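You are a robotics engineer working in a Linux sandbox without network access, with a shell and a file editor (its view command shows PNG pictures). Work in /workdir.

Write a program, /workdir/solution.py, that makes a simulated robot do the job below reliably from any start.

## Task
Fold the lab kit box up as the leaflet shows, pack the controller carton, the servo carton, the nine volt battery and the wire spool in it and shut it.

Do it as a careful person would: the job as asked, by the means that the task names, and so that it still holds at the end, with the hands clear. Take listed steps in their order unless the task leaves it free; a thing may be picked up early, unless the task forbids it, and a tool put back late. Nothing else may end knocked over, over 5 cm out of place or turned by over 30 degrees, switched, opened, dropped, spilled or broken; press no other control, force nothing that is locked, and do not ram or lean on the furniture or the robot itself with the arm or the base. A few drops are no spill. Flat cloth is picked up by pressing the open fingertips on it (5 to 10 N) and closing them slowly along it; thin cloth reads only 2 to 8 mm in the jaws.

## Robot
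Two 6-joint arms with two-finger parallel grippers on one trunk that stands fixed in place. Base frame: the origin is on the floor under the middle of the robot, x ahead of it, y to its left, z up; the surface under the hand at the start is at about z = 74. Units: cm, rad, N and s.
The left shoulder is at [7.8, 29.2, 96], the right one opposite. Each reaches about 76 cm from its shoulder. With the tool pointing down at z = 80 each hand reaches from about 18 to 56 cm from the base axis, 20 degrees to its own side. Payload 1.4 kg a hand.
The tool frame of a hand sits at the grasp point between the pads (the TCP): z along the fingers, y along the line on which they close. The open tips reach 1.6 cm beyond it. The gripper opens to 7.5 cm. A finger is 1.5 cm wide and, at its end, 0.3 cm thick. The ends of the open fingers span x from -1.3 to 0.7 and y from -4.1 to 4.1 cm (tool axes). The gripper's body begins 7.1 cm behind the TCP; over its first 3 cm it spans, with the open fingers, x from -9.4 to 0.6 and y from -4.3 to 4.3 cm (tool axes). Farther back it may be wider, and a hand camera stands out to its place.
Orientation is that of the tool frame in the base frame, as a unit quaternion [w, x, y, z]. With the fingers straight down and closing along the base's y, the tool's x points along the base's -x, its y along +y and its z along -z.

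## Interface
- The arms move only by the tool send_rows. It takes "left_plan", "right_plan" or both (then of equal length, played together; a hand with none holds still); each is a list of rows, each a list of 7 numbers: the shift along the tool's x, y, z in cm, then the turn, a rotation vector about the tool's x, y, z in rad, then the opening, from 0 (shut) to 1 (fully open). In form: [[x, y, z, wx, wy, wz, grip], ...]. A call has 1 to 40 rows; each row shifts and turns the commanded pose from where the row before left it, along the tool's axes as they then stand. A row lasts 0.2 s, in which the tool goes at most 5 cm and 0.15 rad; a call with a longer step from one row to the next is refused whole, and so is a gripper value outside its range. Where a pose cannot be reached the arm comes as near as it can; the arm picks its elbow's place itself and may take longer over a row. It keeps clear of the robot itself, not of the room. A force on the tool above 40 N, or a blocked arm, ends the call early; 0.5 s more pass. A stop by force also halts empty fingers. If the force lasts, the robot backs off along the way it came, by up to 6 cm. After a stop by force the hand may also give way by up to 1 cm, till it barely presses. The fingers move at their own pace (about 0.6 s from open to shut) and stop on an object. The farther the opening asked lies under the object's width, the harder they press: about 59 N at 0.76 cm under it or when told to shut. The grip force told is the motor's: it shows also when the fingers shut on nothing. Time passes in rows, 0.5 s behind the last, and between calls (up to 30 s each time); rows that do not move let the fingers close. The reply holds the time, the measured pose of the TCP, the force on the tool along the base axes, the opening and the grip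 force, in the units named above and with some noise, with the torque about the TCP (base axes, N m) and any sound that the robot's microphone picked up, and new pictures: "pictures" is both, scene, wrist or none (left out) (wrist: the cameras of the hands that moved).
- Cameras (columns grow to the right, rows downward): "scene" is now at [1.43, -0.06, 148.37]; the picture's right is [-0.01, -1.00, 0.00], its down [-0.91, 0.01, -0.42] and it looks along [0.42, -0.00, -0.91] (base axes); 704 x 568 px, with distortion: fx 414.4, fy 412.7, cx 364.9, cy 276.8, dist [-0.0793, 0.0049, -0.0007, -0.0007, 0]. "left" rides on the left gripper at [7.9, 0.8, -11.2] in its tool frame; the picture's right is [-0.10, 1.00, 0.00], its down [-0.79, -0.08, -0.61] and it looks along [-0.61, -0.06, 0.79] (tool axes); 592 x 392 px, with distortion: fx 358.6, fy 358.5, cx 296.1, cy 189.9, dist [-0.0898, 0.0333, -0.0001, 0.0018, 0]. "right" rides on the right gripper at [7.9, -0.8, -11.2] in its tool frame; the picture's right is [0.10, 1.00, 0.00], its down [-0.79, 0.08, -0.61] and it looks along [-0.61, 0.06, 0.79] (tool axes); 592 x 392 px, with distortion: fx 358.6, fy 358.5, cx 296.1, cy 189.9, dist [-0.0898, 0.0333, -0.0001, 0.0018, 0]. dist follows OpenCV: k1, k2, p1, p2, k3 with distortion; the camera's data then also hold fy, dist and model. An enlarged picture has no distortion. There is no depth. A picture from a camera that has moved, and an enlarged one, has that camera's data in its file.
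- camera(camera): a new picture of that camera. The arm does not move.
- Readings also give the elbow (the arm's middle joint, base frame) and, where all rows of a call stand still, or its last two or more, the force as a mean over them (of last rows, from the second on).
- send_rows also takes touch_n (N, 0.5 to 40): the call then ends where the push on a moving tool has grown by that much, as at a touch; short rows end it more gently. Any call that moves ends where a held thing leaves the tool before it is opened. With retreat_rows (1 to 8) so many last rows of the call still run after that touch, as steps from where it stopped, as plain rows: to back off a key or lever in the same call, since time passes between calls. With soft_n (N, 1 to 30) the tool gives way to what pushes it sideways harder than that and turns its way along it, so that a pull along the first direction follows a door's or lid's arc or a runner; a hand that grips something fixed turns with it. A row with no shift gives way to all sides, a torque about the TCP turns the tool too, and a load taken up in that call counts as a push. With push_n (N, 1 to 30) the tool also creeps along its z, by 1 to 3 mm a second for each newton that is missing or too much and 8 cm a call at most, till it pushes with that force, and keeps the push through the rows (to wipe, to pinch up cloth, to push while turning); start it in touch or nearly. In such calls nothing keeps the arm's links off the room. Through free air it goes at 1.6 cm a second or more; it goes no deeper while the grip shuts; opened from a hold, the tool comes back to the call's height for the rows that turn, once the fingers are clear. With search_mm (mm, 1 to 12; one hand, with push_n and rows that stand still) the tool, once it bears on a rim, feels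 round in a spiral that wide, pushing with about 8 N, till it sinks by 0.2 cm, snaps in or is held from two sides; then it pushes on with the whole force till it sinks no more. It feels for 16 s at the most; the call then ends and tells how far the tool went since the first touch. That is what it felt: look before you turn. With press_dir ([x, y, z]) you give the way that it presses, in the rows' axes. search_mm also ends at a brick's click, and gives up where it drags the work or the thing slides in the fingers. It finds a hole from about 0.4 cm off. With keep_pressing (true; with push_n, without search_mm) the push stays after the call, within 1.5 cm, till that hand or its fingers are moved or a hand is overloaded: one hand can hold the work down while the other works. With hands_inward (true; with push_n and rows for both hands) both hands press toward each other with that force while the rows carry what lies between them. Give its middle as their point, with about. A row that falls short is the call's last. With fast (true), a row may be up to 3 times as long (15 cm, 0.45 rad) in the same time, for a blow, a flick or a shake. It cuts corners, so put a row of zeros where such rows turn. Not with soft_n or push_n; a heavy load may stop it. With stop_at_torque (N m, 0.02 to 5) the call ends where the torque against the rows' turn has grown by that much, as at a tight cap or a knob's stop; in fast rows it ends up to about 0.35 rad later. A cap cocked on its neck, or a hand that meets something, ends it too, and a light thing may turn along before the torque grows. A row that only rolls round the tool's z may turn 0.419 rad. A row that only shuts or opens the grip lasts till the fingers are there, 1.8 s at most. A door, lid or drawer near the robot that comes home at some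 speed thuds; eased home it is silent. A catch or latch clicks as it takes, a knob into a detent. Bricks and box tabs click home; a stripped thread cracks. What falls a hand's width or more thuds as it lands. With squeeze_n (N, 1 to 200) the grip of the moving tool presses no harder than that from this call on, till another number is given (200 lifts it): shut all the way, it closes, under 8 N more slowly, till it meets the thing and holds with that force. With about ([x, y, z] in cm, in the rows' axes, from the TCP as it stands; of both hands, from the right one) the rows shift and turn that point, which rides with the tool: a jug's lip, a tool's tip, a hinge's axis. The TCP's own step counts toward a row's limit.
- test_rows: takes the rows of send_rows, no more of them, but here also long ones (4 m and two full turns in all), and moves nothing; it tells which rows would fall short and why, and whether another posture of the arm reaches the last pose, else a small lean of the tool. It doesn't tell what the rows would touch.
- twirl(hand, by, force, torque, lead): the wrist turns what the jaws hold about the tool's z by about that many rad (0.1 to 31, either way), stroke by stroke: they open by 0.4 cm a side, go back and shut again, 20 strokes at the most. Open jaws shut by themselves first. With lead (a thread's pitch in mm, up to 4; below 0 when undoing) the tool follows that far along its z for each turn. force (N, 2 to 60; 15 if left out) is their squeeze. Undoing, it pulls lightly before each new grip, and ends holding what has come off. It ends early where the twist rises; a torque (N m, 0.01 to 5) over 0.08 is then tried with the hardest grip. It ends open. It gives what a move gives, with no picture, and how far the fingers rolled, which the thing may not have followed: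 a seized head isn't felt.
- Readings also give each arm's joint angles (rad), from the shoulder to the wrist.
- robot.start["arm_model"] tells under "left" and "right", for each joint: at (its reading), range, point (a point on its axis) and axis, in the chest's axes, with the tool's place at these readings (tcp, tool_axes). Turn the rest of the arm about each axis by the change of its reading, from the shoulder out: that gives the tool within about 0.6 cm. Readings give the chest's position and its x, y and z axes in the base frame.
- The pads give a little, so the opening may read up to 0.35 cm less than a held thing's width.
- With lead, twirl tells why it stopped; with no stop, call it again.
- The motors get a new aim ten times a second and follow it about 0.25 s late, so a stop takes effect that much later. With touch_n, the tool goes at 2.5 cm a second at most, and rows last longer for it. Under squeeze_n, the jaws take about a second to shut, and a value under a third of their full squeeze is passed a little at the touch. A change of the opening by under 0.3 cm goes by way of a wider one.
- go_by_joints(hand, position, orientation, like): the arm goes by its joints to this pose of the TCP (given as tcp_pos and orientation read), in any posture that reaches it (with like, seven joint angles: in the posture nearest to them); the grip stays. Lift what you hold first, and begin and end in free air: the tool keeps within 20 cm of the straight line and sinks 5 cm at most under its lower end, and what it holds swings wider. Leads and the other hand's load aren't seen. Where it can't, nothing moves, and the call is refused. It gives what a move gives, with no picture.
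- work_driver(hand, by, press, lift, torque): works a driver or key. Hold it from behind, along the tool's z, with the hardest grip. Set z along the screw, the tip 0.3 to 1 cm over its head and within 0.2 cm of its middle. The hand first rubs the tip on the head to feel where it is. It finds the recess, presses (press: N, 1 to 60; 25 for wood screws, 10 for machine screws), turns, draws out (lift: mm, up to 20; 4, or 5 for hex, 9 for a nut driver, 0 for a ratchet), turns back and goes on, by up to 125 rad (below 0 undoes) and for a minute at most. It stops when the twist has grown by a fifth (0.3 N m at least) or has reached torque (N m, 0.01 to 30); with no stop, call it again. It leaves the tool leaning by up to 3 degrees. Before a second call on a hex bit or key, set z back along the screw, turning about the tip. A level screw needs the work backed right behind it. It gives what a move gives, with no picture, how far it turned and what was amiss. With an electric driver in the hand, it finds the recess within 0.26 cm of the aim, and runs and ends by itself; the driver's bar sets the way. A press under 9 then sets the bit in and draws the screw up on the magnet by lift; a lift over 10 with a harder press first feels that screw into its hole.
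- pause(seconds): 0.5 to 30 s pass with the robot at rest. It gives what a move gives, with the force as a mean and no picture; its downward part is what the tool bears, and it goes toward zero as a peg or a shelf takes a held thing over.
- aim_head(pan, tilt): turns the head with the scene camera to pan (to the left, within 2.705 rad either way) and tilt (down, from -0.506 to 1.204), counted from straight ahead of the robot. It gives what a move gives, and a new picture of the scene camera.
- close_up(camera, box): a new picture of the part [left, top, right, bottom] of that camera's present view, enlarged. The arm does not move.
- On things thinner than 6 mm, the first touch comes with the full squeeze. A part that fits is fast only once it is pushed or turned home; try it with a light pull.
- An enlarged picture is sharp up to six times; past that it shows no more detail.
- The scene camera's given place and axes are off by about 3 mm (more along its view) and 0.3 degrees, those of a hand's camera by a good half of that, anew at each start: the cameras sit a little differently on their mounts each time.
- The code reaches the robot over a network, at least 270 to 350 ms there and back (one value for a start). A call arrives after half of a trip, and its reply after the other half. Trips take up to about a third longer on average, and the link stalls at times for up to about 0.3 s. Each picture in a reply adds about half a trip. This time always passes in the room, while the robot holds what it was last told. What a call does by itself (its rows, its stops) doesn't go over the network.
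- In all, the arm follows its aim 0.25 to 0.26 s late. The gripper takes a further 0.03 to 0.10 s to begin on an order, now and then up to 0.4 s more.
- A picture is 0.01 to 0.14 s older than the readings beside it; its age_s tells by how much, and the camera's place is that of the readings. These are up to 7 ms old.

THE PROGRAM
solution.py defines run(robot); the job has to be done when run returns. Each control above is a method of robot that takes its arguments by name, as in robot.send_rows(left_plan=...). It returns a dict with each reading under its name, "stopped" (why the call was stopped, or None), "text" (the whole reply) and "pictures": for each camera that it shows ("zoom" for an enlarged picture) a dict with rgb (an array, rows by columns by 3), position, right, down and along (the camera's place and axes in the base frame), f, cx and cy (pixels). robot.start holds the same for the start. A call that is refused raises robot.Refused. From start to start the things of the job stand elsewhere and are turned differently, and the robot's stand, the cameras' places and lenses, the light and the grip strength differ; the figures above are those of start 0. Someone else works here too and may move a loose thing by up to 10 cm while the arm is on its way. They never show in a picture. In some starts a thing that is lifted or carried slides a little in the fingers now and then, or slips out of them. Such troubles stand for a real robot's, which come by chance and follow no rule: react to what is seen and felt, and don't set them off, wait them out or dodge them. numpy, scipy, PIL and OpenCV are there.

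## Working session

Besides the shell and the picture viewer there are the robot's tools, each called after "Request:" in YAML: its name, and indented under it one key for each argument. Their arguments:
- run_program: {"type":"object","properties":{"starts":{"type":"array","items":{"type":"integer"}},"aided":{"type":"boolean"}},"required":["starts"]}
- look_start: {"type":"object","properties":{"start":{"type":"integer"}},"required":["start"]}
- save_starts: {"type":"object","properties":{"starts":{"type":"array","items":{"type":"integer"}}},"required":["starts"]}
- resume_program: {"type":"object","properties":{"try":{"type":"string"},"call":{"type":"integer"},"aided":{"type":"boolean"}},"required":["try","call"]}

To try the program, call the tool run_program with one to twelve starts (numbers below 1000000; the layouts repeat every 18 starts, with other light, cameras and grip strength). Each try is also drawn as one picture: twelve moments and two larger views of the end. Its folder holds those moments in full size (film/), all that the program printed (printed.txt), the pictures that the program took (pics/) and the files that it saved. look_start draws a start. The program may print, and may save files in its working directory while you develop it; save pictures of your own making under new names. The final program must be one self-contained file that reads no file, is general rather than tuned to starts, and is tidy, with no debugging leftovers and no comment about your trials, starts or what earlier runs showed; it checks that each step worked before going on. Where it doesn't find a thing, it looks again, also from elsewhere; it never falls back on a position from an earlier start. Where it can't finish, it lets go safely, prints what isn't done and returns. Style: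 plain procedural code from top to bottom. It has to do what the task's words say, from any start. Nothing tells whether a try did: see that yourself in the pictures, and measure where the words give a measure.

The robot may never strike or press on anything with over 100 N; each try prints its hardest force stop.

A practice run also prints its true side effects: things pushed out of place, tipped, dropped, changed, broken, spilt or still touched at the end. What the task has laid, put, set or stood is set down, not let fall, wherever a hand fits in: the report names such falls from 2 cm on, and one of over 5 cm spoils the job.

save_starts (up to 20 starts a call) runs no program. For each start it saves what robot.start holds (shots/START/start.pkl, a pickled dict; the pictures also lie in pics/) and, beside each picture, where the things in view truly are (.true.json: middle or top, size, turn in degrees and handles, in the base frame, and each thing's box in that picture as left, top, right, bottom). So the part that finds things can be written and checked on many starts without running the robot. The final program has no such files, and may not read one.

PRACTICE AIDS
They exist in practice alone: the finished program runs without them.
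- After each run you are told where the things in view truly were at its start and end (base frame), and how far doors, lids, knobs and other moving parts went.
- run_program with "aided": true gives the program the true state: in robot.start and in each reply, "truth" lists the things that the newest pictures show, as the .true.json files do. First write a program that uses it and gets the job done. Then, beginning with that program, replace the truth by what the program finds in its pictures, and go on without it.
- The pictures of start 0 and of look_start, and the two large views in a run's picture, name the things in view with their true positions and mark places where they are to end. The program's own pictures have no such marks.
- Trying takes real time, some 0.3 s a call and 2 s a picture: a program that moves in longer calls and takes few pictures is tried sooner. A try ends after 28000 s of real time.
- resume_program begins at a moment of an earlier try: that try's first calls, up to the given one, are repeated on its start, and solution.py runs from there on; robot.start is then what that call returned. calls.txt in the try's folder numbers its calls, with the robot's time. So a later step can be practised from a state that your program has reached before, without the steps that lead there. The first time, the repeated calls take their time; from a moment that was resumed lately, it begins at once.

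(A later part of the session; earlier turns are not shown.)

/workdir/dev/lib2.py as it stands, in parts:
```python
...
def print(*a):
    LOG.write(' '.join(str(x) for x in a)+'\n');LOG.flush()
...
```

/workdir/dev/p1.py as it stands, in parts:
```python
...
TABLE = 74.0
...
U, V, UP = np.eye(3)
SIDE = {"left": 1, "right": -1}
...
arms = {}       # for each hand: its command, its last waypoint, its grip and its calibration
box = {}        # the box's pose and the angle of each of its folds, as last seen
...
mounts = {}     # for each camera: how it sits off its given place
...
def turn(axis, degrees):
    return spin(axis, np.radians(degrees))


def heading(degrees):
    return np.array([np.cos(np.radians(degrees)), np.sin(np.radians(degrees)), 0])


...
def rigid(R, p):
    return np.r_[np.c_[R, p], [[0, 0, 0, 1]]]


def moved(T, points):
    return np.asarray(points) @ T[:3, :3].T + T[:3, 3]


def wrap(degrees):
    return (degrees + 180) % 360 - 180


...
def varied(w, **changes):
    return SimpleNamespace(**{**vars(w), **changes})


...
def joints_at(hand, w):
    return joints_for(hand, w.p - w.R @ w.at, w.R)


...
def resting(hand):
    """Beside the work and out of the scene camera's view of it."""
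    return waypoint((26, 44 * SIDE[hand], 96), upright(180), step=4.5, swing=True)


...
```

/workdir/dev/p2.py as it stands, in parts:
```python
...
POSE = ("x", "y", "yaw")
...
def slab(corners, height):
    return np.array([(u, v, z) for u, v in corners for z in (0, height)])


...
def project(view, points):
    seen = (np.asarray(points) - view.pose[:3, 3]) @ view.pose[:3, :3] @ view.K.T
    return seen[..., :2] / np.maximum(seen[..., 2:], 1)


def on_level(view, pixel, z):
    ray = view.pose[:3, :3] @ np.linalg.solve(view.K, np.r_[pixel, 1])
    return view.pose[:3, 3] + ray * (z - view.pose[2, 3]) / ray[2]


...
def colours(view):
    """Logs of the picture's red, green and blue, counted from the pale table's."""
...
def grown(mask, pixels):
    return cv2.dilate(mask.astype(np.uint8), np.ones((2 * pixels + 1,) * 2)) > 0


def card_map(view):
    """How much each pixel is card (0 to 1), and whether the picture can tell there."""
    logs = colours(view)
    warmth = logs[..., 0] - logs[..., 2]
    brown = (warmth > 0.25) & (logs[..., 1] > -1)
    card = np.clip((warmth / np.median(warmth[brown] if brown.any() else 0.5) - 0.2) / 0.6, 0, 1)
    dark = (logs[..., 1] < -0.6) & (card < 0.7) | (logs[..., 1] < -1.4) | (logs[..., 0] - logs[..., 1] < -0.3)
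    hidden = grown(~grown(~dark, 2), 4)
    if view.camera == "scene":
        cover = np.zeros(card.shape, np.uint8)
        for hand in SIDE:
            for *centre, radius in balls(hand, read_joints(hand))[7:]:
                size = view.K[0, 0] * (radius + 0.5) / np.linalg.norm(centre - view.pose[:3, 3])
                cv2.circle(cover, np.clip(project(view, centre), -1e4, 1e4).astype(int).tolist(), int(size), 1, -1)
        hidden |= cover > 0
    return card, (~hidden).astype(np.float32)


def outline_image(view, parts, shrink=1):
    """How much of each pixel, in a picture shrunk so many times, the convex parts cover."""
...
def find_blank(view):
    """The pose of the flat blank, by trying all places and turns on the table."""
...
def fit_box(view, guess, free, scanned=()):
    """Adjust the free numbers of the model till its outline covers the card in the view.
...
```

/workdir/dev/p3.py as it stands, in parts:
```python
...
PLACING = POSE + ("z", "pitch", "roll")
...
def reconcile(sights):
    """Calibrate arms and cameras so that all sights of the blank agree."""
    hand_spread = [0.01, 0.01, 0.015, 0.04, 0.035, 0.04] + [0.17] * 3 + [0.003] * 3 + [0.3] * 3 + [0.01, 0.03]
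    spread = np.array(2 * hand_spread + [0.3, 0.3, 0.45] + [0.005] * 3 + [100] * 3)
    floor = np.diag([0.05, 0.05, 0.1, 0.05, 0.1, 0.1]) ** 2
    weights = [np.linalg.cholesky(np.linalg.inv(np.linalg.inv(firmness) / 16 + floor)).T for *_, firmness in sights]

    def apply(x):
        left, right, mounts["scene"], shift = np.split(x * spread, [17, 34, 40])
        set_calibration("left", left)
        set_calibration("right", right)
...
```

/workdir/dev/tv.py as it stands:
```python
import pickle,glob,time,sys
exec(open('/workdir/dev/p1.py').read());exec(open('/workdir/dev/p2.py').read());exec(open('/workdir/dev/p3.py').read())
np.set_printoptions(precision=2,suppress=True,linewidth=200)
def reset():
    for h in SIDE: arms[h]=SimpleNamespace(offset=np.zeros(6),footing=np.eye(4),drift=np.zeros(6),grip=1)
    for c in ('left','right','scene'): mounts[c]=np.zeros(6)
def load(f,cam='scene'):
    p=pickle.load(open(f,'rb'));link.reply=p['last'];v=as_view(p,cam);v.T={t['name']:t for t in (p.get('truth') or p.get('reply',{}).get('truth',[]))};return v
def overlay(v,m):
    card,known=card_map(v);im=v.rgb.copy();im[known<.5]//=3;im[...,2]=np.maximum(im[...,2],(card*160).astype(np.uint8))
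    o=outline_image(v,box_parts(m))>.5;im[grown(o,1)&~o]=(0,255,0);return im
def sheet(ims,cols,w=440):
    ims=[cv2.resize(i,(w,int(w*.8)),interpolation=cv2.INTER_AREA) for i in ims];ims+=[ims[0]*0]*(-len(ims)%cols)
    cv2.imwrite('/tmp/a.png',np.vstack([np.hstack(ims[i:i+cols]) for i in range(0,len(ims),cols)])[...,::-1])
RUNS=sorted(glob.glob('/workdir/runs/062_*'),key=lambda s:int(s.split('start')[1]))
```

```bash
cd /workdir/dev; sed -i 's/\[0.01, 0.03\]/[0.006, 0.02]/' p3.py; cat > p4.py <<'E'


# ---------------------------------------------------------------- finding the things

# hue: the range of log red / green and of log blue / green; berth: its place on the box's floor
THINGS = {
    "controller carton": SimpleNamespace(size=(7.5, 5.2, 2.0), hue=(-9, -0.45, -0.3, 0.22), berth=(4.2, -2.4)),
    "servo carton": SimpleNamespace(size=(5.6, 3.8, 2.0), hue=(-9, -0.15, 0.28, 9), berth=(-3.6, -3.1)),
    "nine volt battery": SimpleNamespace(size=(4.8, 2.6, 1.7), hue=(0, 0.33, -9, -0.75), berth=(3.9, 3.8)),
    "wire spool": SimpleNamespace(size=(4.8, 4.8, 2.0), hue=(0.42, 9, -9, -0.35), berth=(-3.4, 2.6)),
}


def hue_map(logs, name):
    red, blue = logs[..., 0] - logs[..., 1], logs[..., 2] - logs[..., 1]
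    a, b, c, d = THINGS[name].hue
    return (a < red) & (red < b) & (c < blue) & (blue < d) & (logs[..., 1] > -1.7)


def spot(view, name, near=(40, 0), within=70):
    """Roughly where on the table the thing's colour shows, or None."""
    patches = ~grown(~grown(hue_map(colours(view), name), 3), 4)
    _, _, stats, centres = cv2.connectedComponentsWithStats(patches.astype(np.uint8))
    found = []
    for area, centre in zip(stats[1:, cv2.CC_STAT_AREA], centres[1:]):
        p = on_level(view, centre, TABLE + 1.6)
        size = area * (np.linalg.norm(p - view.pose[:3, 3]) / view.K[0, 0]) ** 2
        if 0.8 < size < 70 and np.linalg.norm(p[:2] - near) < within:
            found.append((size, *p[:2]))
    return np.array(max(found)[1:]) if found else None


def thing_parts(name, x, y, yaw):
    """The thing's solid and, on a carton, its white strip."""
    length, width, height = THINGS[name].size
    T = rigid(turn(UP, yaw), (x, y, TABLE))
    if length == width:
        return moved(T, slab([heading(a)[:2] * width / 2 for a in range(0, 360, 20)], height)), []
    solid = moved(T, slab(product((-length / 2, length / 2), (-width / 2, width / 2)), height))
    strip = moved(T, list(product((-length / 2, length / 2), (-0.5 * width, -0.18 * width), [height])))
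    return solid, [strip] * ("carton" in name)


def cropped(view, points):
    pixels = project(view, points)
    limit = np.array(view.rgb.shape[1::-1])
    left, top = np.clip(pixels.min(axis=0), 0, limit - 20).astype(int)
    right, bottom = np.clip(pixels.max(axis=0), 20, limit).astype(int)
    return varied(view, rgb=view.rgb[top:bottom, left:right], K=view.K - [[0, 0, left], [0, 0, top], [0, 0, 0]])


def fit_thing(view, name, near):
    """The thing's x, y and yaw, by matching its outline round a rough place; None if it fits ill."""
    view = cropped(view, slab(product(near[0] + (-7, 7), near[1] + (-7, 7)), 0) + TABLE * UP)
    logs = colours(view)
    cm = view.K[0, 0] / np.linalg.norm(np.r_[near, TABLE] - view.pose[:3, 3])
    own = hue_map(logs, name)
    dark = (logs.max(axis=2) < -0.6) & ~np.any([hue_map(logs, other) for other in THINGS], axis=0)
    bulky = grown(~grown(~dark, int(2 * cm)), int(2.2 * cm))
    seen = own if "carton" in name else own | dark & ~bulky
    seen = ~grown(~grown(seen, int(0.3 * cm)), int(0.3 * cm))
    evidence = np.where(own, 1.5, np.where(bulky, 0, 2.0 * seen - 1)).astype(np.float32)
    pose = np.r_[near, 0]
    for turns, reach in ((range(0, 360, 12), 2.5), (range(-12, 13, 4), 0.8), (range(-3, 4), 0.4)):
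        pad = int(reach * cm)
        padded = np.pad(evidence, pad)
        tries = []
        for yaw in pose[2] + turns:
            solid, strip = thing_parts(name, *pose[:2], yaw)
            shape = outline_image(view, [solid]) - outline_image(view, strip)
            _, score, _, place = cv2.minMaxLoc(cv2.matchTemplate(padded, shape / max(shape.sum(), 1), cv2.TM_CCORR))
            tries.append((score, *place, yaw))
        score, *place, yaw = max(tries)
        pixel = project(view, np.r_[pose[:2], TABLE + 1]) + place - pad
        pose = np.r_[on_level(view, pixel, TABLE + 1)[:2], wrap(yaw)]
    return pose if score > 0.55 else None
E
sed -i "s|exec(open('/workdir/dev/p3.py').read())|exec(open('/workdir/dev/p3.py').read());exec(open('/workdir/dev/p4.py').read())|" tv.py
cat > t13.py <<'E'
exec(open('tv.py').read());cal=pickle.load(open('/tmp/cal.pkl','rb'));ims=[];E={}
for r in RUNS:
    a,m,b=cal[r];arms.update(a);mounts.update(m);sc=load(r+'/c01_scene.pkl');T0=sc.T;t=time.time();s=r[-7:]
    for name in THINGS:
        p=spot(sc,name)
        for f in glob.glob(r+'/c*_z%s.pkl'%name[:3])+glob.glob(r+'/c*_h%s_*.pkl'%name[:3]):
            c=f[:-4].split('_')[-1];v=load(f,c if c in SIDE else 'scene');tr=v.T.get(name) or T0[name];p1=spot(v,name);pose=None if p1 is None else fit_thing(v,name,p1)
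            if pose is None or p is None: s+=' %s NONE %s %s'%(name[:3],p,p1);ims.append(v.rgb);continue
            e=np.r_[pose[:2]-tr['centre'][:2],0 if 'spool' in name else (pose[2]-tr['yaw']+90)%180-90];E.setdefault((name,c in SIDE),[]).append(e)
            if np.hypot(*e[:2])>.35 or abs(e[2])>4:
                s+=' %s %s %s'%(name[:3],c[0],e);im=v.rgb.copy();so,st=thing_parts(name,*pose);o=(outline_image(v,[so])-outline_image(v,st))>.5;im[grown(o,1)&~o]=(0,255,0);ims.append(im)
    print(s,'%.1f'%(time.time()-t))
for k,e in E.items(): print(k,np.mean(e,0),np.std(e,0))
sheet(ims[:20],5,340)
E
python3 t13.py
```

```text
_start0 6.4
_start2 con z [0.14 0.38 0.  ] con l [0.23 0.35 1.  ] nin r [ 0.3  -0.32  2.  ] 5.0
_start3 6.3
_start4 5.6
_start5 nin z [-0.28 -0.34 -1.  ] nin r [ 0.08 -0.37 -1.  ] wir z [-0.15 -0.44  0.  ] 5.0
_start8 ser z [-0.19  0.3  -1.  ] 5.5
_start9 nin z [-0.38 -0.37 -2.  ] wir z [-0.26 -0.36  0.  ] 5.3
start10 ser z [ 0.25 -0.27  0.  ] ser l [ 0.21 -0.55 -1.  ] nin z [-0.26 -0.28  2.  ] nin r [ 0.13 -0.45  0.  ] wir z [ 0.09 -0.56  0.  ] wir r [ 0.29 -0.52  0.  ] 4.9
start11 4.7
start12 wir NONE [ 19.59 -21.66] [ 19.43 -21.71] 5.4
start15 nin NONE None [19.93 -6.87] nin NONE None None 4.6
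start16 nin z [ 0.1 -0.4  1. ] nin r [ 0.29 -0.36  1.  ] 4.5
('controller carton', False) [ 0.04  0.16 -0.25] [0.15 0.13 0.6 ]
('controller carton', True) [ 0.13  0.04 -0.25] [0.12 0.18 0.6 ]
('servo carton', False) [-0.    0.13 -0.17] [0.11 0.15 0.37]
('servo carton', True) [ 0.06 -0.01  0.  ] [0.13 0.2  0.58]
('nine volt battery', False) [-0.14 -0.22 -0.27] [0.14 0.13 1.48]
('nine volt battery', True) [ 0.06 -0.18  0.18] [0.15 0.18 1.53]
('wire spool', False) [-0.06 -0.26  0.  ] [0.12 0.14 0.  ]
('wire spool', True) [ 0.02 -0.12  0.  ] [0.11 0.14 0.  ]
```

View /tmp/a.png

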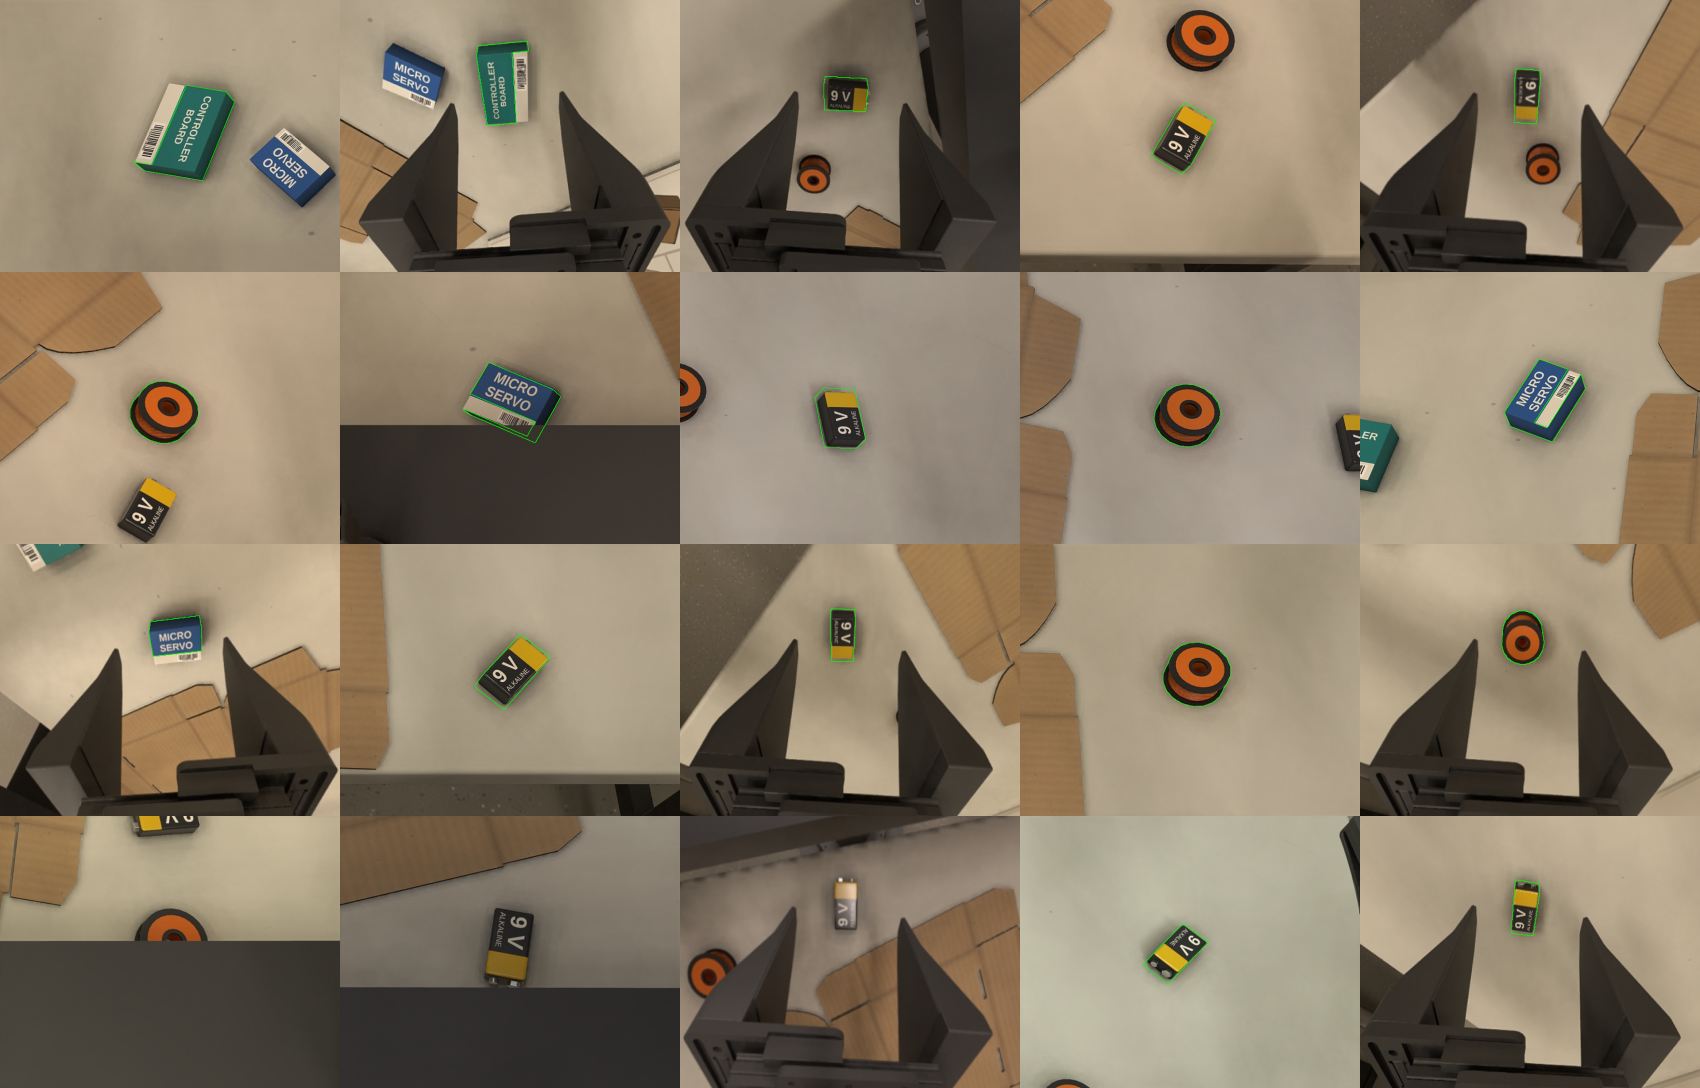

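```bash
cd /workdir/dev; sed -i 's/else 0.5) - 0.2) \/ 0.6, 0, 1)/else 0.5) - 0.15) \/ 0.45, 0, 1)/' p2.py; sed -i 's/(logs.max(axis=2) < -0.6)/(logs.max(axis=2) < -0.45)/; s/hue=(0, 0.33, -9, -0.75)/hue=(0, 0.33, -9, -0.6)/' p4.py
cat > t5.py <<'E'
exec(open('tv.py').read())
def one(r):
    reset();v=load(r+'/c01_scene.pkl');m=find_blank(v);v=load(r+'/c02_blank.pkl');m=fit_box(v,m,POSE)[0];S=[];ql={h:joints_at(h,resting(h)) for h in SIDE}
    for f in [r+'/c02_blank.pkl']+sorted(glob.glob(r+'/c??_left.pkl')+glob.glob(r+'/c??_right.pkl')):
        c=f[:-4].split('_')[-1]
        if c in SIDE: v=load(f,c);arms[c].drift=np.sign(v.q-ql[c]);ql[c]=v.q
        v=load(f,c if c in SIDE else 'scene');m2,bad,H=fit_box(v,fit_box(v,m,POSE)[0] if 0 else m,PLACING);v.rgb=None;S.append((v,m2,H))
    box.update(m);f=reconcile(S);b=S[0][0].T['lab kit box']
    print(r[-7:],np.array([box['x']-b['centre'][0],box['y']-b['centre'][1],wrap(box['yaw']-b['yaw'])]),np.sort(f)[:4],mounts['scene'][:3],mounts['left'][:3],mounts['right'][:3],flush=True)
    return r,(dict(arms),dict(mounts),dict(box))
from multiprocessing import Pool
cv2.setNumThreads(1)
cal=dict(Pool(2).map(one,RUNS));pickle.dump(cal,open('/tmp/cal.pkl','wb'));print([np.mean([c[1][k][:3] for c in cal.values()],0) for k in ('scene','left','right')])
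E
OMP_NUM_THREADS=1 python3 t5.py; python3 t13.py
```

```text
_start0 [0.02 0.11 0.39] [0.84 0.9  0.9  0.91] [0.14 0.14 0.17] [ 0.09 -0.19  0.08] [0.1  0.27 0.03]
_start3 [0.05 0.01 0.37] [0.7  0.82 0.82 0.84] [ 0.08 -0.04 -0.23] [ 0.06 -0.05 -0.1 ] [ 0.24  0.02 -0.07]
_start4 [-0.04 -0.06  0.52] [0.85 0.89 0.9  0.91] [ 0.1  -0.21 -0.37] [0.01 0.   0.04] [0.08 0.04 0.22]
_start2 [0.14 0.11 0.31] [0.91 0.92 0.94 0.95] [-0.03  0.1  -0.38] [ 0.15 -0.05 -0.03] [ 0.03  0.04 -0.06]
_start5 [ 0.04 -0.15 -0.29] [0.11 0.86 0.87 0.88] [-0.13  0.01 -0.07] [0.09 0.01 0.14] [-0.07 -0.06  0.12]
_start9 [-0.17 -0.09 -0.35] [0.86 0.87 0.87 0.87] [-0.11  0.06  0.12] [-0.04 -0.12  0.14] [ 0.1   0.01 -0.18]
_start8 [-0.01  0.12  0.14] [0.04 0.87 0.89 0.9 ] [-0.05 -0.   -0.06] [-0.11 -0.26 -0.21] [-0.05  0.02 -0.08]
start10 [ 0.07 -0.27 -0.36] [0.81 0.85 0.86 0.93] [-0.21  0.14 -0.31] [-0.01 -0.09 -0.11] [ 0.09 -0.18 -0.15]
start11 [-0.    0.02  0.27] [0.17 0.53 0.79 0.87] [-0.02  0.02 -0.26] [-0.12 -0.2  -0.2 ] [ 0.2  -0.15 -0.26]
start15 [-0.06 -0.01 -0.08] [0.33 0.88 0.89 0.9 ] [ 0.03  0.07 -0.11] [-0.15 -0.07 -0.17] [ 0.12  0.1  -0.09]
start12 [-0.07 -0.09 -0.06] [0.84 0.89 0.95 0.95] [-0.11  0.06  0.06] [-0.04 -0.05 -0.18] [ 0.18 -0.06  0.17]
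start16 [ 0.14 -0.14 -0.18] [0.81 0.86 0.88 0.89] [-0.06  0.2  -0.58] [-0.07  0.03  0.21] [0.02 0.06 0.25]
[array([-0.03,  0.05, -0.17]), array([-0.01, -0.09, -0.03]), array([ 0.09,  0.01, -0.01])]
_start0 con l [ 0.32 -0.17  0.  ] 4.1
_start2 con z [0.24 0.36 0.  ] con l [0.29 0.49 1.  ] ser l [0.29 0.23 0.  ] nin r [ 0.18 -0.37 -2.  ] 3.1
_start3 con l [ 0.05  0.35 -1.  ] 3.8
_start4 3.6
_start5 con l [ 0.02 -0.42  0.  ] ser l [-0.02 -0.39  0.  ] wir z [-0.07 -0.42  0.  ] 3.2
_start8 3.1
_start9 nin z [-0.4  -0.22  0.  ] wir z [-0.29 -0.29  0.  ] 3.2
start10 ser z [ 0.3  -0.37  0.  ] ser l [ 0.17 -0.62 -1.  ] nin z [-0.25 -0.29  2.  ] nin r [ 0.12 -0.5   0.  ] wir z [ 0.14 -0.5   0.  ] wir r [ 0.25 -0.65  0.  ] 3.4
start11 2.8
start12 wir NONE [ 19.62 -21.61] [ 19.46 -21.66] 3.4
start15 nin NONE [20.13 -6.87] None 3.5
start16 nin r [ 0.27 -0.41  1.  ] 3.0
('controller carton', False) [ 0.05  0.09 -0.25] [0.14 0.14 0.6 ]
('controller carton', True) [ 0.1   0.02 -0.25] [0.14 0.24 0.6 ]
('servo carton', False) [ 0.02  0.07 -0.33] [0.12 0.17 0.62]
('servo carton', True) [ 0.02 -0.01  0.08] [0.12 0.25 0.64]
('nine volt battery', False) [-0.18 -0.12  0.25] [0.12 0.12 1.01]
('nine volt battery', True) [ 0.02 -0.13  0.73] [0.15 0.22 1.21]
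('wire spool', False) [-0.06 -0.19  0.  ] [0.11 0.15 0.  ]
('wire spool', True) [-0.01 -0.14  0.  ] [0.11 0.19 0.  ]
```

```bash
cd /workdir/runs; for d in 0[0-5]*; do if grep -qE "^(rs|ls|r|l|side)[a-z0-9]* (lift|up|over|rel) " $d/log.txt 2>/dev/null; then echo == $d; grep -E "^(rs|ls|r|l|side)[a-z0-9]* (in|lift|out|up|over|rel) |^F19" $d/log.txt | cut -c1-175 | head -14; fi; done | head -70
```

```text
== 021_start17
right in r (14.5,-0.0,0.1) e(-0.4,-0.0,0.1) F(8,-4,5) g0.0 | (39.9,3.8,74.1) -88  
right lift l (-2.8,-0.4,-0.1) e(-0.3,-0.4,-0.4) F(-5,1,24) g0.0 r (13.9,0.0,1.9) e(-0.5,0.0,-0.4) F(16,-0,-2) g0.0 | (39.9,3.8,74.1) -88  rs 18.7
right out l (-2.9,-0.4,-0.1) e(-0.4,-0.4,-0.4) F(-3,-1,21) g0.0 r (16.0,0.0,0.1) e(-0.0,0.0,-0.1) F(1,1,4) g0.0 | (39.9,3.8,74.1) -88  rs 3.1
right up r (8.4,0.1,5.1) e(-1.9,0.1,0.8) F(2,-3,-2) g0.0 | (39.9,3.8,74.1) -88  rs 4.9
right over l (-2.9,-0.4,0.0) e(-0.4,-0.4,-0.3) F(-1,1,13) g0.0 r (5.3,-0.0,2.4) e(-1.1,-0.0,-0.5) F(4,-6,0) g0.0 | (39.9,3.8,74.1) -88  rs 4.9
right rel r (11.7,-0.1,7.9) e(0.0,-0.1,-0.1) F(-0,-0,-2) g0.0 | (39.9,3.8,74.1) -88  rs 4.9
left in l (-14.6,0.2,-0.1) e(0.4,0.2,-0.1) F(-9,-2,5) g0.0 | (39.9,3.8,74.1) -88  rs 4.9
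left lift l (-13.7,0.3,2.4) e(0.7,0.3,0.1) F(-15,-1,-1) g0.0 r (2.6,-0.4,0.0) e(0.1,-0.4,-0.2) F(5,0,25) g0.0 | (39.9,3.8,74.1) -88  ls 25.0 rs 4.9
left out l (-16.1,-0.1,-0.0) e(-0.0,-0.1,-0.2) F(-2,-3,4) g0.0 r (2.6,-0.4,0.0) e(0.1,-0.4,-0.2) F(2,1,22) g0.0 | (39.9,3.8,74.1) -88  ls 5.8 rs 4.9
left up l (-11.7,-0.0,4.6) e(-1.4,-0.0,0.3) F(-6,-3,1) g0.0 | (39.9,3.8,74.1) -88  ls 63.7 rs 4.9
left over l (-6.4,0.0,2.9) e(-0.3,0.0,0.6) F(-6,-4,6) g0.0 r (2.8,-0.2,0.2) e(0.3,-0.2,-0.1) F(-0,-0,12) g0.0 | (39.9,3.8,74.1) -88  ls 137.0 rs 4.9 lbe -4.1 lfe -4.1
left rel l (-11.8,-0.1,8.0) e(-0.2,-0.1,-0.0) F(1,-1,-2) g0.0 | (39.9,3.8,74.1) -88  ls 71.3 rs 4.9 lfe -0.9 lbe -0.9
== 022_start17
right in r (14.5,-0.2,0.0) e(-0.4,-0.2,0.0) F(8,-3,5) g0.0 | (39.9,3.8,74.1) -88  
right lift l (-2.8,-0.4,-0.1) e(-0.3,-0.4,-0.4) F(-6,-2,24) g0.0 r (6.6,-0.1,3.9) e(-7.0,-0.1,0.5) F(1,-2,-2) g0.0 | (39.9,3.8,74.1) -88  rs 7.0
right out l (-2.8,-0.4,-0.1) e(-0.3,-0.4,-0.4) F(-4,-2,22) g0.0 r (16.0,0.0,0.0) e(-0.0,0.0,-0.1) F(1,-0,3) g0.0 | (39.9,3.8,74.1) -88  rs 7.0
right up r (10.7,-0.1,4.8) e(0.4,-0.1,0.6) F(4,-1,1) g0.0 | (39.9,3.8,74.1) -88  rs 75.1
right over l (-2.9,-0.3,0.0) e(-0.4,-0.3,-0.3) F(-2,-2,12) g0.0 r (6.3,-0.0,3.1) e(0.3,-0.0,0.6) F(5,-4,5) g0.0 | (39.9,3.8,74.1) -88  rs 137.4 rfe -5.8 rbe -5.7
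right rel r (11.6,-0.1,7.9) e(-0.1,-0.1,-0.1) F(0,-1,-3) g0.0 | (39.9,3.8,74.1) -88  rs 81.2 rfe -1.0 rbe -0.9
left in l (-14.6,0.1,-0.1) e(0.3,0.1,-0.1) F(-8,-1,6) g0.0 | (39.9,3.8,74.1) -88  rs 81.2 rfe -0.9 rbe -0.9
left lift l (-6.9,0.6,4.2) e(6.7,0.6,0.8) F(0,-1,-1) g0.0 r (2.7,-0.6,0.0) e(0.2,-0.6,-0.2) F(5,-0,25) g0.0 | (39.9,3.8,74.1) -88  rs 81.2 ls 6.5 rfe -0.9 rbe -0.9
left out l (-16.0,0.1,-0.1) e(0.1,0.1,-0.2) F(-1,0,4) g0.0 r (2.7,-0.6,0.1) e(0.2,-0.6,-0.2) F(3,1,24) g0.0 | (39.9,3.8,74.1) -88  ls 6.5 rs 81.2 rfe -0.9 rbe -0.9
left up l (-10.7,0.4,4.8) e(-0.5,0.4,0.5) F(-6,1,1) g0.0 | (39.9,3.8,74.1) -88  ls 76.0 rs 81.2 rfe -0.9 rbe -0.9
left over l (-6.2,0.3,2.8) e(-0.1,0.3,0.3) F(-5,-2,8) g0.0 r (2.8,-0.5,0.2) e(0.3,-0.5,-0.1) F(-0,-0,12) g0.0 | (39.9,3.8,74.1) -88  ls 140.3 rs 81.1 lbe -11.6 lfe -11.7 rfe -
left rel l (-11.8,0.1,7.9) e(-0.1,0.1,-0.1) F(1,0,-2) g0.0 | (39.9,3.8,74.1) -88  rs 81.1 ls 82.9 rfe -0.9 lbe -0.7 lfe -0.7 rbe -0.9
lfe rel l (-13.5,-10.7,13.2) e(-7.5,-0.7,5.4) F(1,-1,-2) g0.0 | (36.1,0.0,74.1) -90  rs 81.2 rfe -0.9 rbe -0.9 ls 82.9
lbe rel l (-13.5,9.3,12.5) e(-7.5,-0.7,4.8) F(-1,-4,-2) g0.0 | (36.1,0.0,74.1) -90  rs 81.2 rfe -0.9 rbe -0.9 ls 82.9
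== 023_start17
lfe rel l (-6.3,-9.7,7.9) e(-0.3,0.3,0.1) F(0,-1,-3) g0.0 | (41.2,-0.1,74.1) -90  rs 81.4 lfe 12.1 rfe -0.9 rbe -0.9 wt 1.3 ls 83.2 lbe -0.8
lbe rel l (-6.7,10.7,8.0) e(-0.7,0.6,0.3) F(-1,-2,-2) g0.0 | (39.5,-1.2,74.1) -88  rs 81.4 rbe -0.9 rfe -0.9 wt 0.7 ls 83.5
rfe rel r (6.1,-9.7,7.8) e(0.0,0.3,0.0) F(2,-2,-2) g0.0 | (39.7,-1.0,74.1) -88  ls 82.9 rfe 18.2 lfe 11.1 wt 1.3 rs 81.7 rbe -0.9
rbe rel r (6.4,10.4,7.8) e(0.4,0.4,0.1) F(0,-1,-2) g0.0 | (37.5,0.2,74.1) -91  ls 82.8 rbe 6.6 lfe 11.1 wt 1.3 rs 81.8
== 024_start17
lfe in l (-9.9,-10.8,2.7) e(-0.1,0.0,0.3) F(-2,2,1) g0.2 | (37.1,4.1,74.1) -179  rbe -0.9 lbe -0.8 ls 86.9
lfe rel l (-6.3,-7.8,8.5) e(0.0,-0.2,-0.1) F(-2,1,-2) g2.2 | (37.1,4.1,74.1) -179  lfe 73.7 rbe -0.9 lbe -0.8 ls 83.1
rfe in l (8.7,-10.9,2.5) e(0.1,-0.3,0.0) F(3,-1,1) g0.2 | (36.9,4.2,74.2) -179 1 rfe 20.4 rbe -0.9 lbe -0.8 rs 87.3
rfe rel l (6.2,-7.8,8.6) e(-0.1,-0.1,0.0) F(1,0,-1) g2.2 | (37.0,4.2,74.1) -179  rfe 77.7 rbe -0.9 lbe -0.8 rs 81.7
lbe in r (-9.8,10.5,2.6) e(-0.0,-0.3,0.2) F(1,1,0) g0.2 | (37.0,4.2,74.2) -179  rfe 77.7 lfe 73.6 ls 87.3
lbe rel r (-6.2,7.8,8.4) e(0.1,0.2,-0.2) F(5,3,-1) g2.2 | (36.6,4.2,74.2) 179  lbe 72.6 rfe 77.6 lfe 73.6 ls 81.3 rs 81.7
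rbe in r (9.0,10.8,2.9) e(0.4,0.2,0.4) F(4,2,5) g0.2 | (36.6,4.2,74.1) 179  rbe 22.2 wt 0.9 rfe 77.6 lfe 73.5 rs 87.7
rbe rel r (6.4,7.4,8.5) e(0.1,-0.2,-0.1) F(0,-0,-3) g2.2 | (36.6,4.2,74.2) 179  wt 0.9 rbe 78.8 rfe 77.6 lfe 73.5 rs 81.3 lbe 72.5 ls 81.3
== 034_start17
F19 r (5.5,-0.1,1.6) e(-0.7,-0.1,-0.9) F(7,-1,15) g0.0 | (39.9,3.8,74.1) -88  rs 160.4 rbe -76.6 rfe -76.6
F19 l (-5.4,-0.2,1.5) e(0.7,-0.2,-0.9) F(-6,-2,13) g0.0 | (39.9,3.8,74.1) -88  ls 160.2 lfe -75.8 lbe -75.8
lfe in l (-12.1,-10.7,4.8) e(-2.3,0.1,2.4) F(-3,1,6) g0.0 | (37.1,4.2,74.1) -179  lfe -33.9 ls 82.9
lfe rel l (-6.4,-7.8,8.5) e(-0.1,-0.2,-0.1) F(1,-1,-2) g2.2 | (37.1,4.2,74.1) -179  
rfe in l (8.5,-10.7,2.5) e(-0.1,-0.1,0.0) F(3,-1,1) g0.0 | (37.1,4.2,74.1) -179  rs 93.8
rfe rel l (6.3,-7.9,8.6) e(-0.0,-0.3,0.1) F(2,-1,-3) g2.2 | (37.1,4.2,74.1) -179  
lbe in r (-9.9,10.6,3.1) e(-0.1,-0.2,0.7) F(1,1,1) g0.0 | (37.1,4.2,74.1) -179  
lbe rel r (-6.2,7.6,8.2) e(0.1,-0.0,-0.3) F(4,2,-2) g2.2 | (37.1,4.2,74.2) -179  
rbe in r (8.6,10.6,2.3) e(-0.0,0.0,-0.2) F(2,2,2) g0.0 | (37.1,4.2,74.2) -179  
rbe rel r (6.3,7.4,8.6) e(0.1,-0.2,-0.0) F(-2,-1,-2) g2.2 | (37.1,4.2,74.2) -179  rs 91.9
== 035_start17
lfe in l (-12.4,-10.3,2.4) e(-0.2,-0.2,0.0) F(0,0,2) g0.2 | (37.1,4.2,74.1) -180  ls 88.5
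lfe rel l (-5.9,-7.4,8.3) e(0.1,0.1,-0.1) F(0,0,-2) g2.6 | (37.0,4.3,74.1) -179  lfe 79.4
rfe in l (12.4,-10.1,2.3) e(0.2,-0.1,-0.1) F(0,-1,2) g0.2 | (37.0,4.3,74.2) -179  rs 89.8
rfe rel l (7.5,-10.4,8.6) e(-0.0,-0.0,0.1) F(-0,1,-2) g2.6 | (37.0,4.3,74.2) -179  rfe 17.8
rfe in l (8.3,-10.7,2.3) e(0.1,-0.1,-0.1) F(0,0,3) g0.2 | (37.0,4.3,74.1) -179  rfe 24.6
rfe rel l (5.9,-7.5,8.5) e(-0.1,-0.0,0.0) F(1,0,-1) g2.6 | (37.0,4.3,74.1) -179  rfe 82.9
lbe in r (-12.2,10.0,2.3) e(-0.1,-0.1,-0.0) F(-2,-1,2) g0.2 | (37.0,4.3,74.1) -179  ls 88.2
lbe rel r (-6.0,7.4,8.2) e(0.0,-0.0,-0.2) F(2,0,-2) g2.6 | (36.4,4.3,74.2) 177  lbe 75.4 ls 82.6
rbe in r (12.5,9.6,2.3) e(0.3,-0.5,-0.1) F(-0,-0,2) g0.2 | (36.6,4.3,74.2) 178  rbe -38.5 rs 91.2
rbe rel r (7.7,10.2,8.4) e(0.1,-0.2,-0.0) F(-1,-2,-2) g2.6 | (36.6,4.3,74.2) 178  rbe 20.9
rbe in r (8.5,11.0,2.3) e(0.3,0.4,-0.1) F(1,1,2) g0.2 | (36.7,4.3,74.1) 178  rbe 27.8
rbe rel r (6.0,7.5,8.5) e(0.0,0.0,0.0) F(3,3,-2) g2.6 | (36.7,4.3,74.1) 178  rbe 84.1
== 038_start17
lfe rel l (-5.6,-7.4,7.9) e(0.1,0.1,-0.1) F(2,-0,-2) g2.6 | (37.0,4.3,74.1) -179  lfe 81.4
rfe rel l (7.3,-10.7,8.2) e(-0.1,-0.1,0.1) F(-0,0,-2) g2.6 | (37.0,4.3,74.1) -179  rfe 17.1
rfe rel l (5.6,-7.5,7.9) e(-0.1,-0.0,-0.2) F(1,0,-1) g2.6 | (37.0,4.3,74.1) -179  rfe 79.8
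```

```bash
cd /workdir/runs; for d in 03[6-9]* 04[0-6]*; do if grep -qE " lift " $d/log.txt 2>/dev/null; then echo == $d; grep -E "^[a-zA-Z0-9]* (lift|up|over) |^80 " $d/log.txt | grep -v "^lid" | sed -E 's/ g[0-9.]+//g; s/\| \([^)]*\) -?[0-9]+ //' | cut -c1-150 | head -5; fi; done | head -32; grep -n "def crack" -A4 040_start17/solution.py | cut -c1-330; grep -n "def run" -A8 040_start17/solution.py | grep -v STATE | cut -c1-250
```

```text
== 037_start17
== 038_start17
front lift l (-0.1,-12.4,8.6) e(-0.1,2.5,0.0) F(-0,-1,-2) r (0.5,3.3,0.1) e(0.5,0.3,-0.1) F(1,4,25)  
== 039_start17
== 040_start17
front lift l (-0.2,-14.2,8.2) e(-0.2,1.0,-0.1) F(-0,-4,-0) r (0.6,3.3,0.2) e(0.6,0.3,-0.1) F(-1,2,19)  iw 12.3 wt 13.3 fw 39.2 rs 86.0 lfe 83.1 ls 87.
80 l (-0.3,-8.5,8.5) e(-0.3,0.7,0.3) F(-4,-1,-2)  iw 5.3 wt 6.3 fw 81.9 lfe 88.5 rfe 88.3 rs 83.7 ls 85.3
== 041_start17
rlw lift l (-3.5,16.4,-0.1) e(0.5,0.4,-0.3) F(-4,-1,21) r (7.5,23.8,4.5) e(-4.8,2.0,1.1) F(-2,1,-0)  
rlw up r (8.2,23.1,4.4) e(-1.7,1.3,1.0) F(4,-2,-0)  
rlw over r (7.0,22.7,0.7) e(0.8,0.9,-1.0) F(2,-0,0)  
llw lift l (3.9,16.5,0.1) e(-0.1,0.5,-0.1) F(5,-1,25) r (-12.1,24.0,2.2) e(0.2,2.2,-1.2) F(-5,1,1)  llw 31.7
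llw up r (-10.7,22.9,3.0) e(-0.8,1.1,-0.4) F(-9,0,-0)  llw 57.3
== 042_start17
rlw lift l (-3.8,15.5,-0.0) e(0.2,-0.5,-0.3) F(-3,-3,18) r (6.7,23.8,4.6) e(-5.7,2.0,1.2) F(-3,2,-2)  
rlw up r (7.0,22.9,5.0) e(-2.9,1.1,1.6) F(4,-1,1)  
rlw over r (5.3,22.5,1.2) e(-0.9,0.7,-0.5) F(3,-1,0)  
llw lift l (4.3,15.4,0.2) e(0.3,-0.6,-0.1) F(5,-1,21) r (-4.8,23.5,2.6) e(7.6,1.7,-0.9) F(4,1,1)  
llw up r (-6.7,22.2,3.8) e(3.3,0.4,0.4) F(-6,-1,-1)  
== 043_start17
== 044_start17
216:def crack(h,E,Fr,M,o,hp,HR,tag,t=5):
217-    L=E.L;Ft=M/L;P=lambda *a,**k:E.P(*a,**k,g=.9);arc=lambda *a:E.arc(*a,g=.9)
218-    move(**{h:[dict(P(L+1.1,7,t,v=4),j=True),P(L+1.1,1,t,v=2),P(L+1.1,0,t,0,-3,.35),P(L,0,t,.7*Fr,-3,.4),P(L,0,t,Fr,-3)]},tag=tag+' in')
219-    move(**{h:[arc(2,L,t,Fr,.25*Ft,.3),arc(10,L,t,Fr,.7*Ft,.35),arc(22,L,t+2,Fr,Ft),arc(35,L,t+5,Fr,Ft),arc(48,L,t+9,.9*Fr,.9*Ft)],o:[W(hp,HR,F=.4*Fr*E.d-20*Z)]},hold=10,tag=tag+' lift')
220-def fold(h,E,Fr,M,o,hp,HR,over,Fo,tag,wait=25):
324:def run(robot):
325-    robot=init(robot);truth(robot.start);rebox()
326-    move(left=away('left'),right=W(hp+9*Z,HR,g=0,j=True));hold_down('right',hp,HR,20);rebox()
327-    move(left=W((0,-17,6),az(0),j=True,g=.9))
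328-    for t in (2,5,8):
329-        for Fr,Fd in ((6.5,1),(6.5,5),(10,1),(4,2.5)): trial('left',t,Fr,Fd)
330-    ok=front('left','right',az(0))
331-    move(right=let_up('right',hp,HR));rebox();move(right=away('right'),left=away('left'));snap('front',half=75);mark('front')
332-    if ok: lidwork();close()
```

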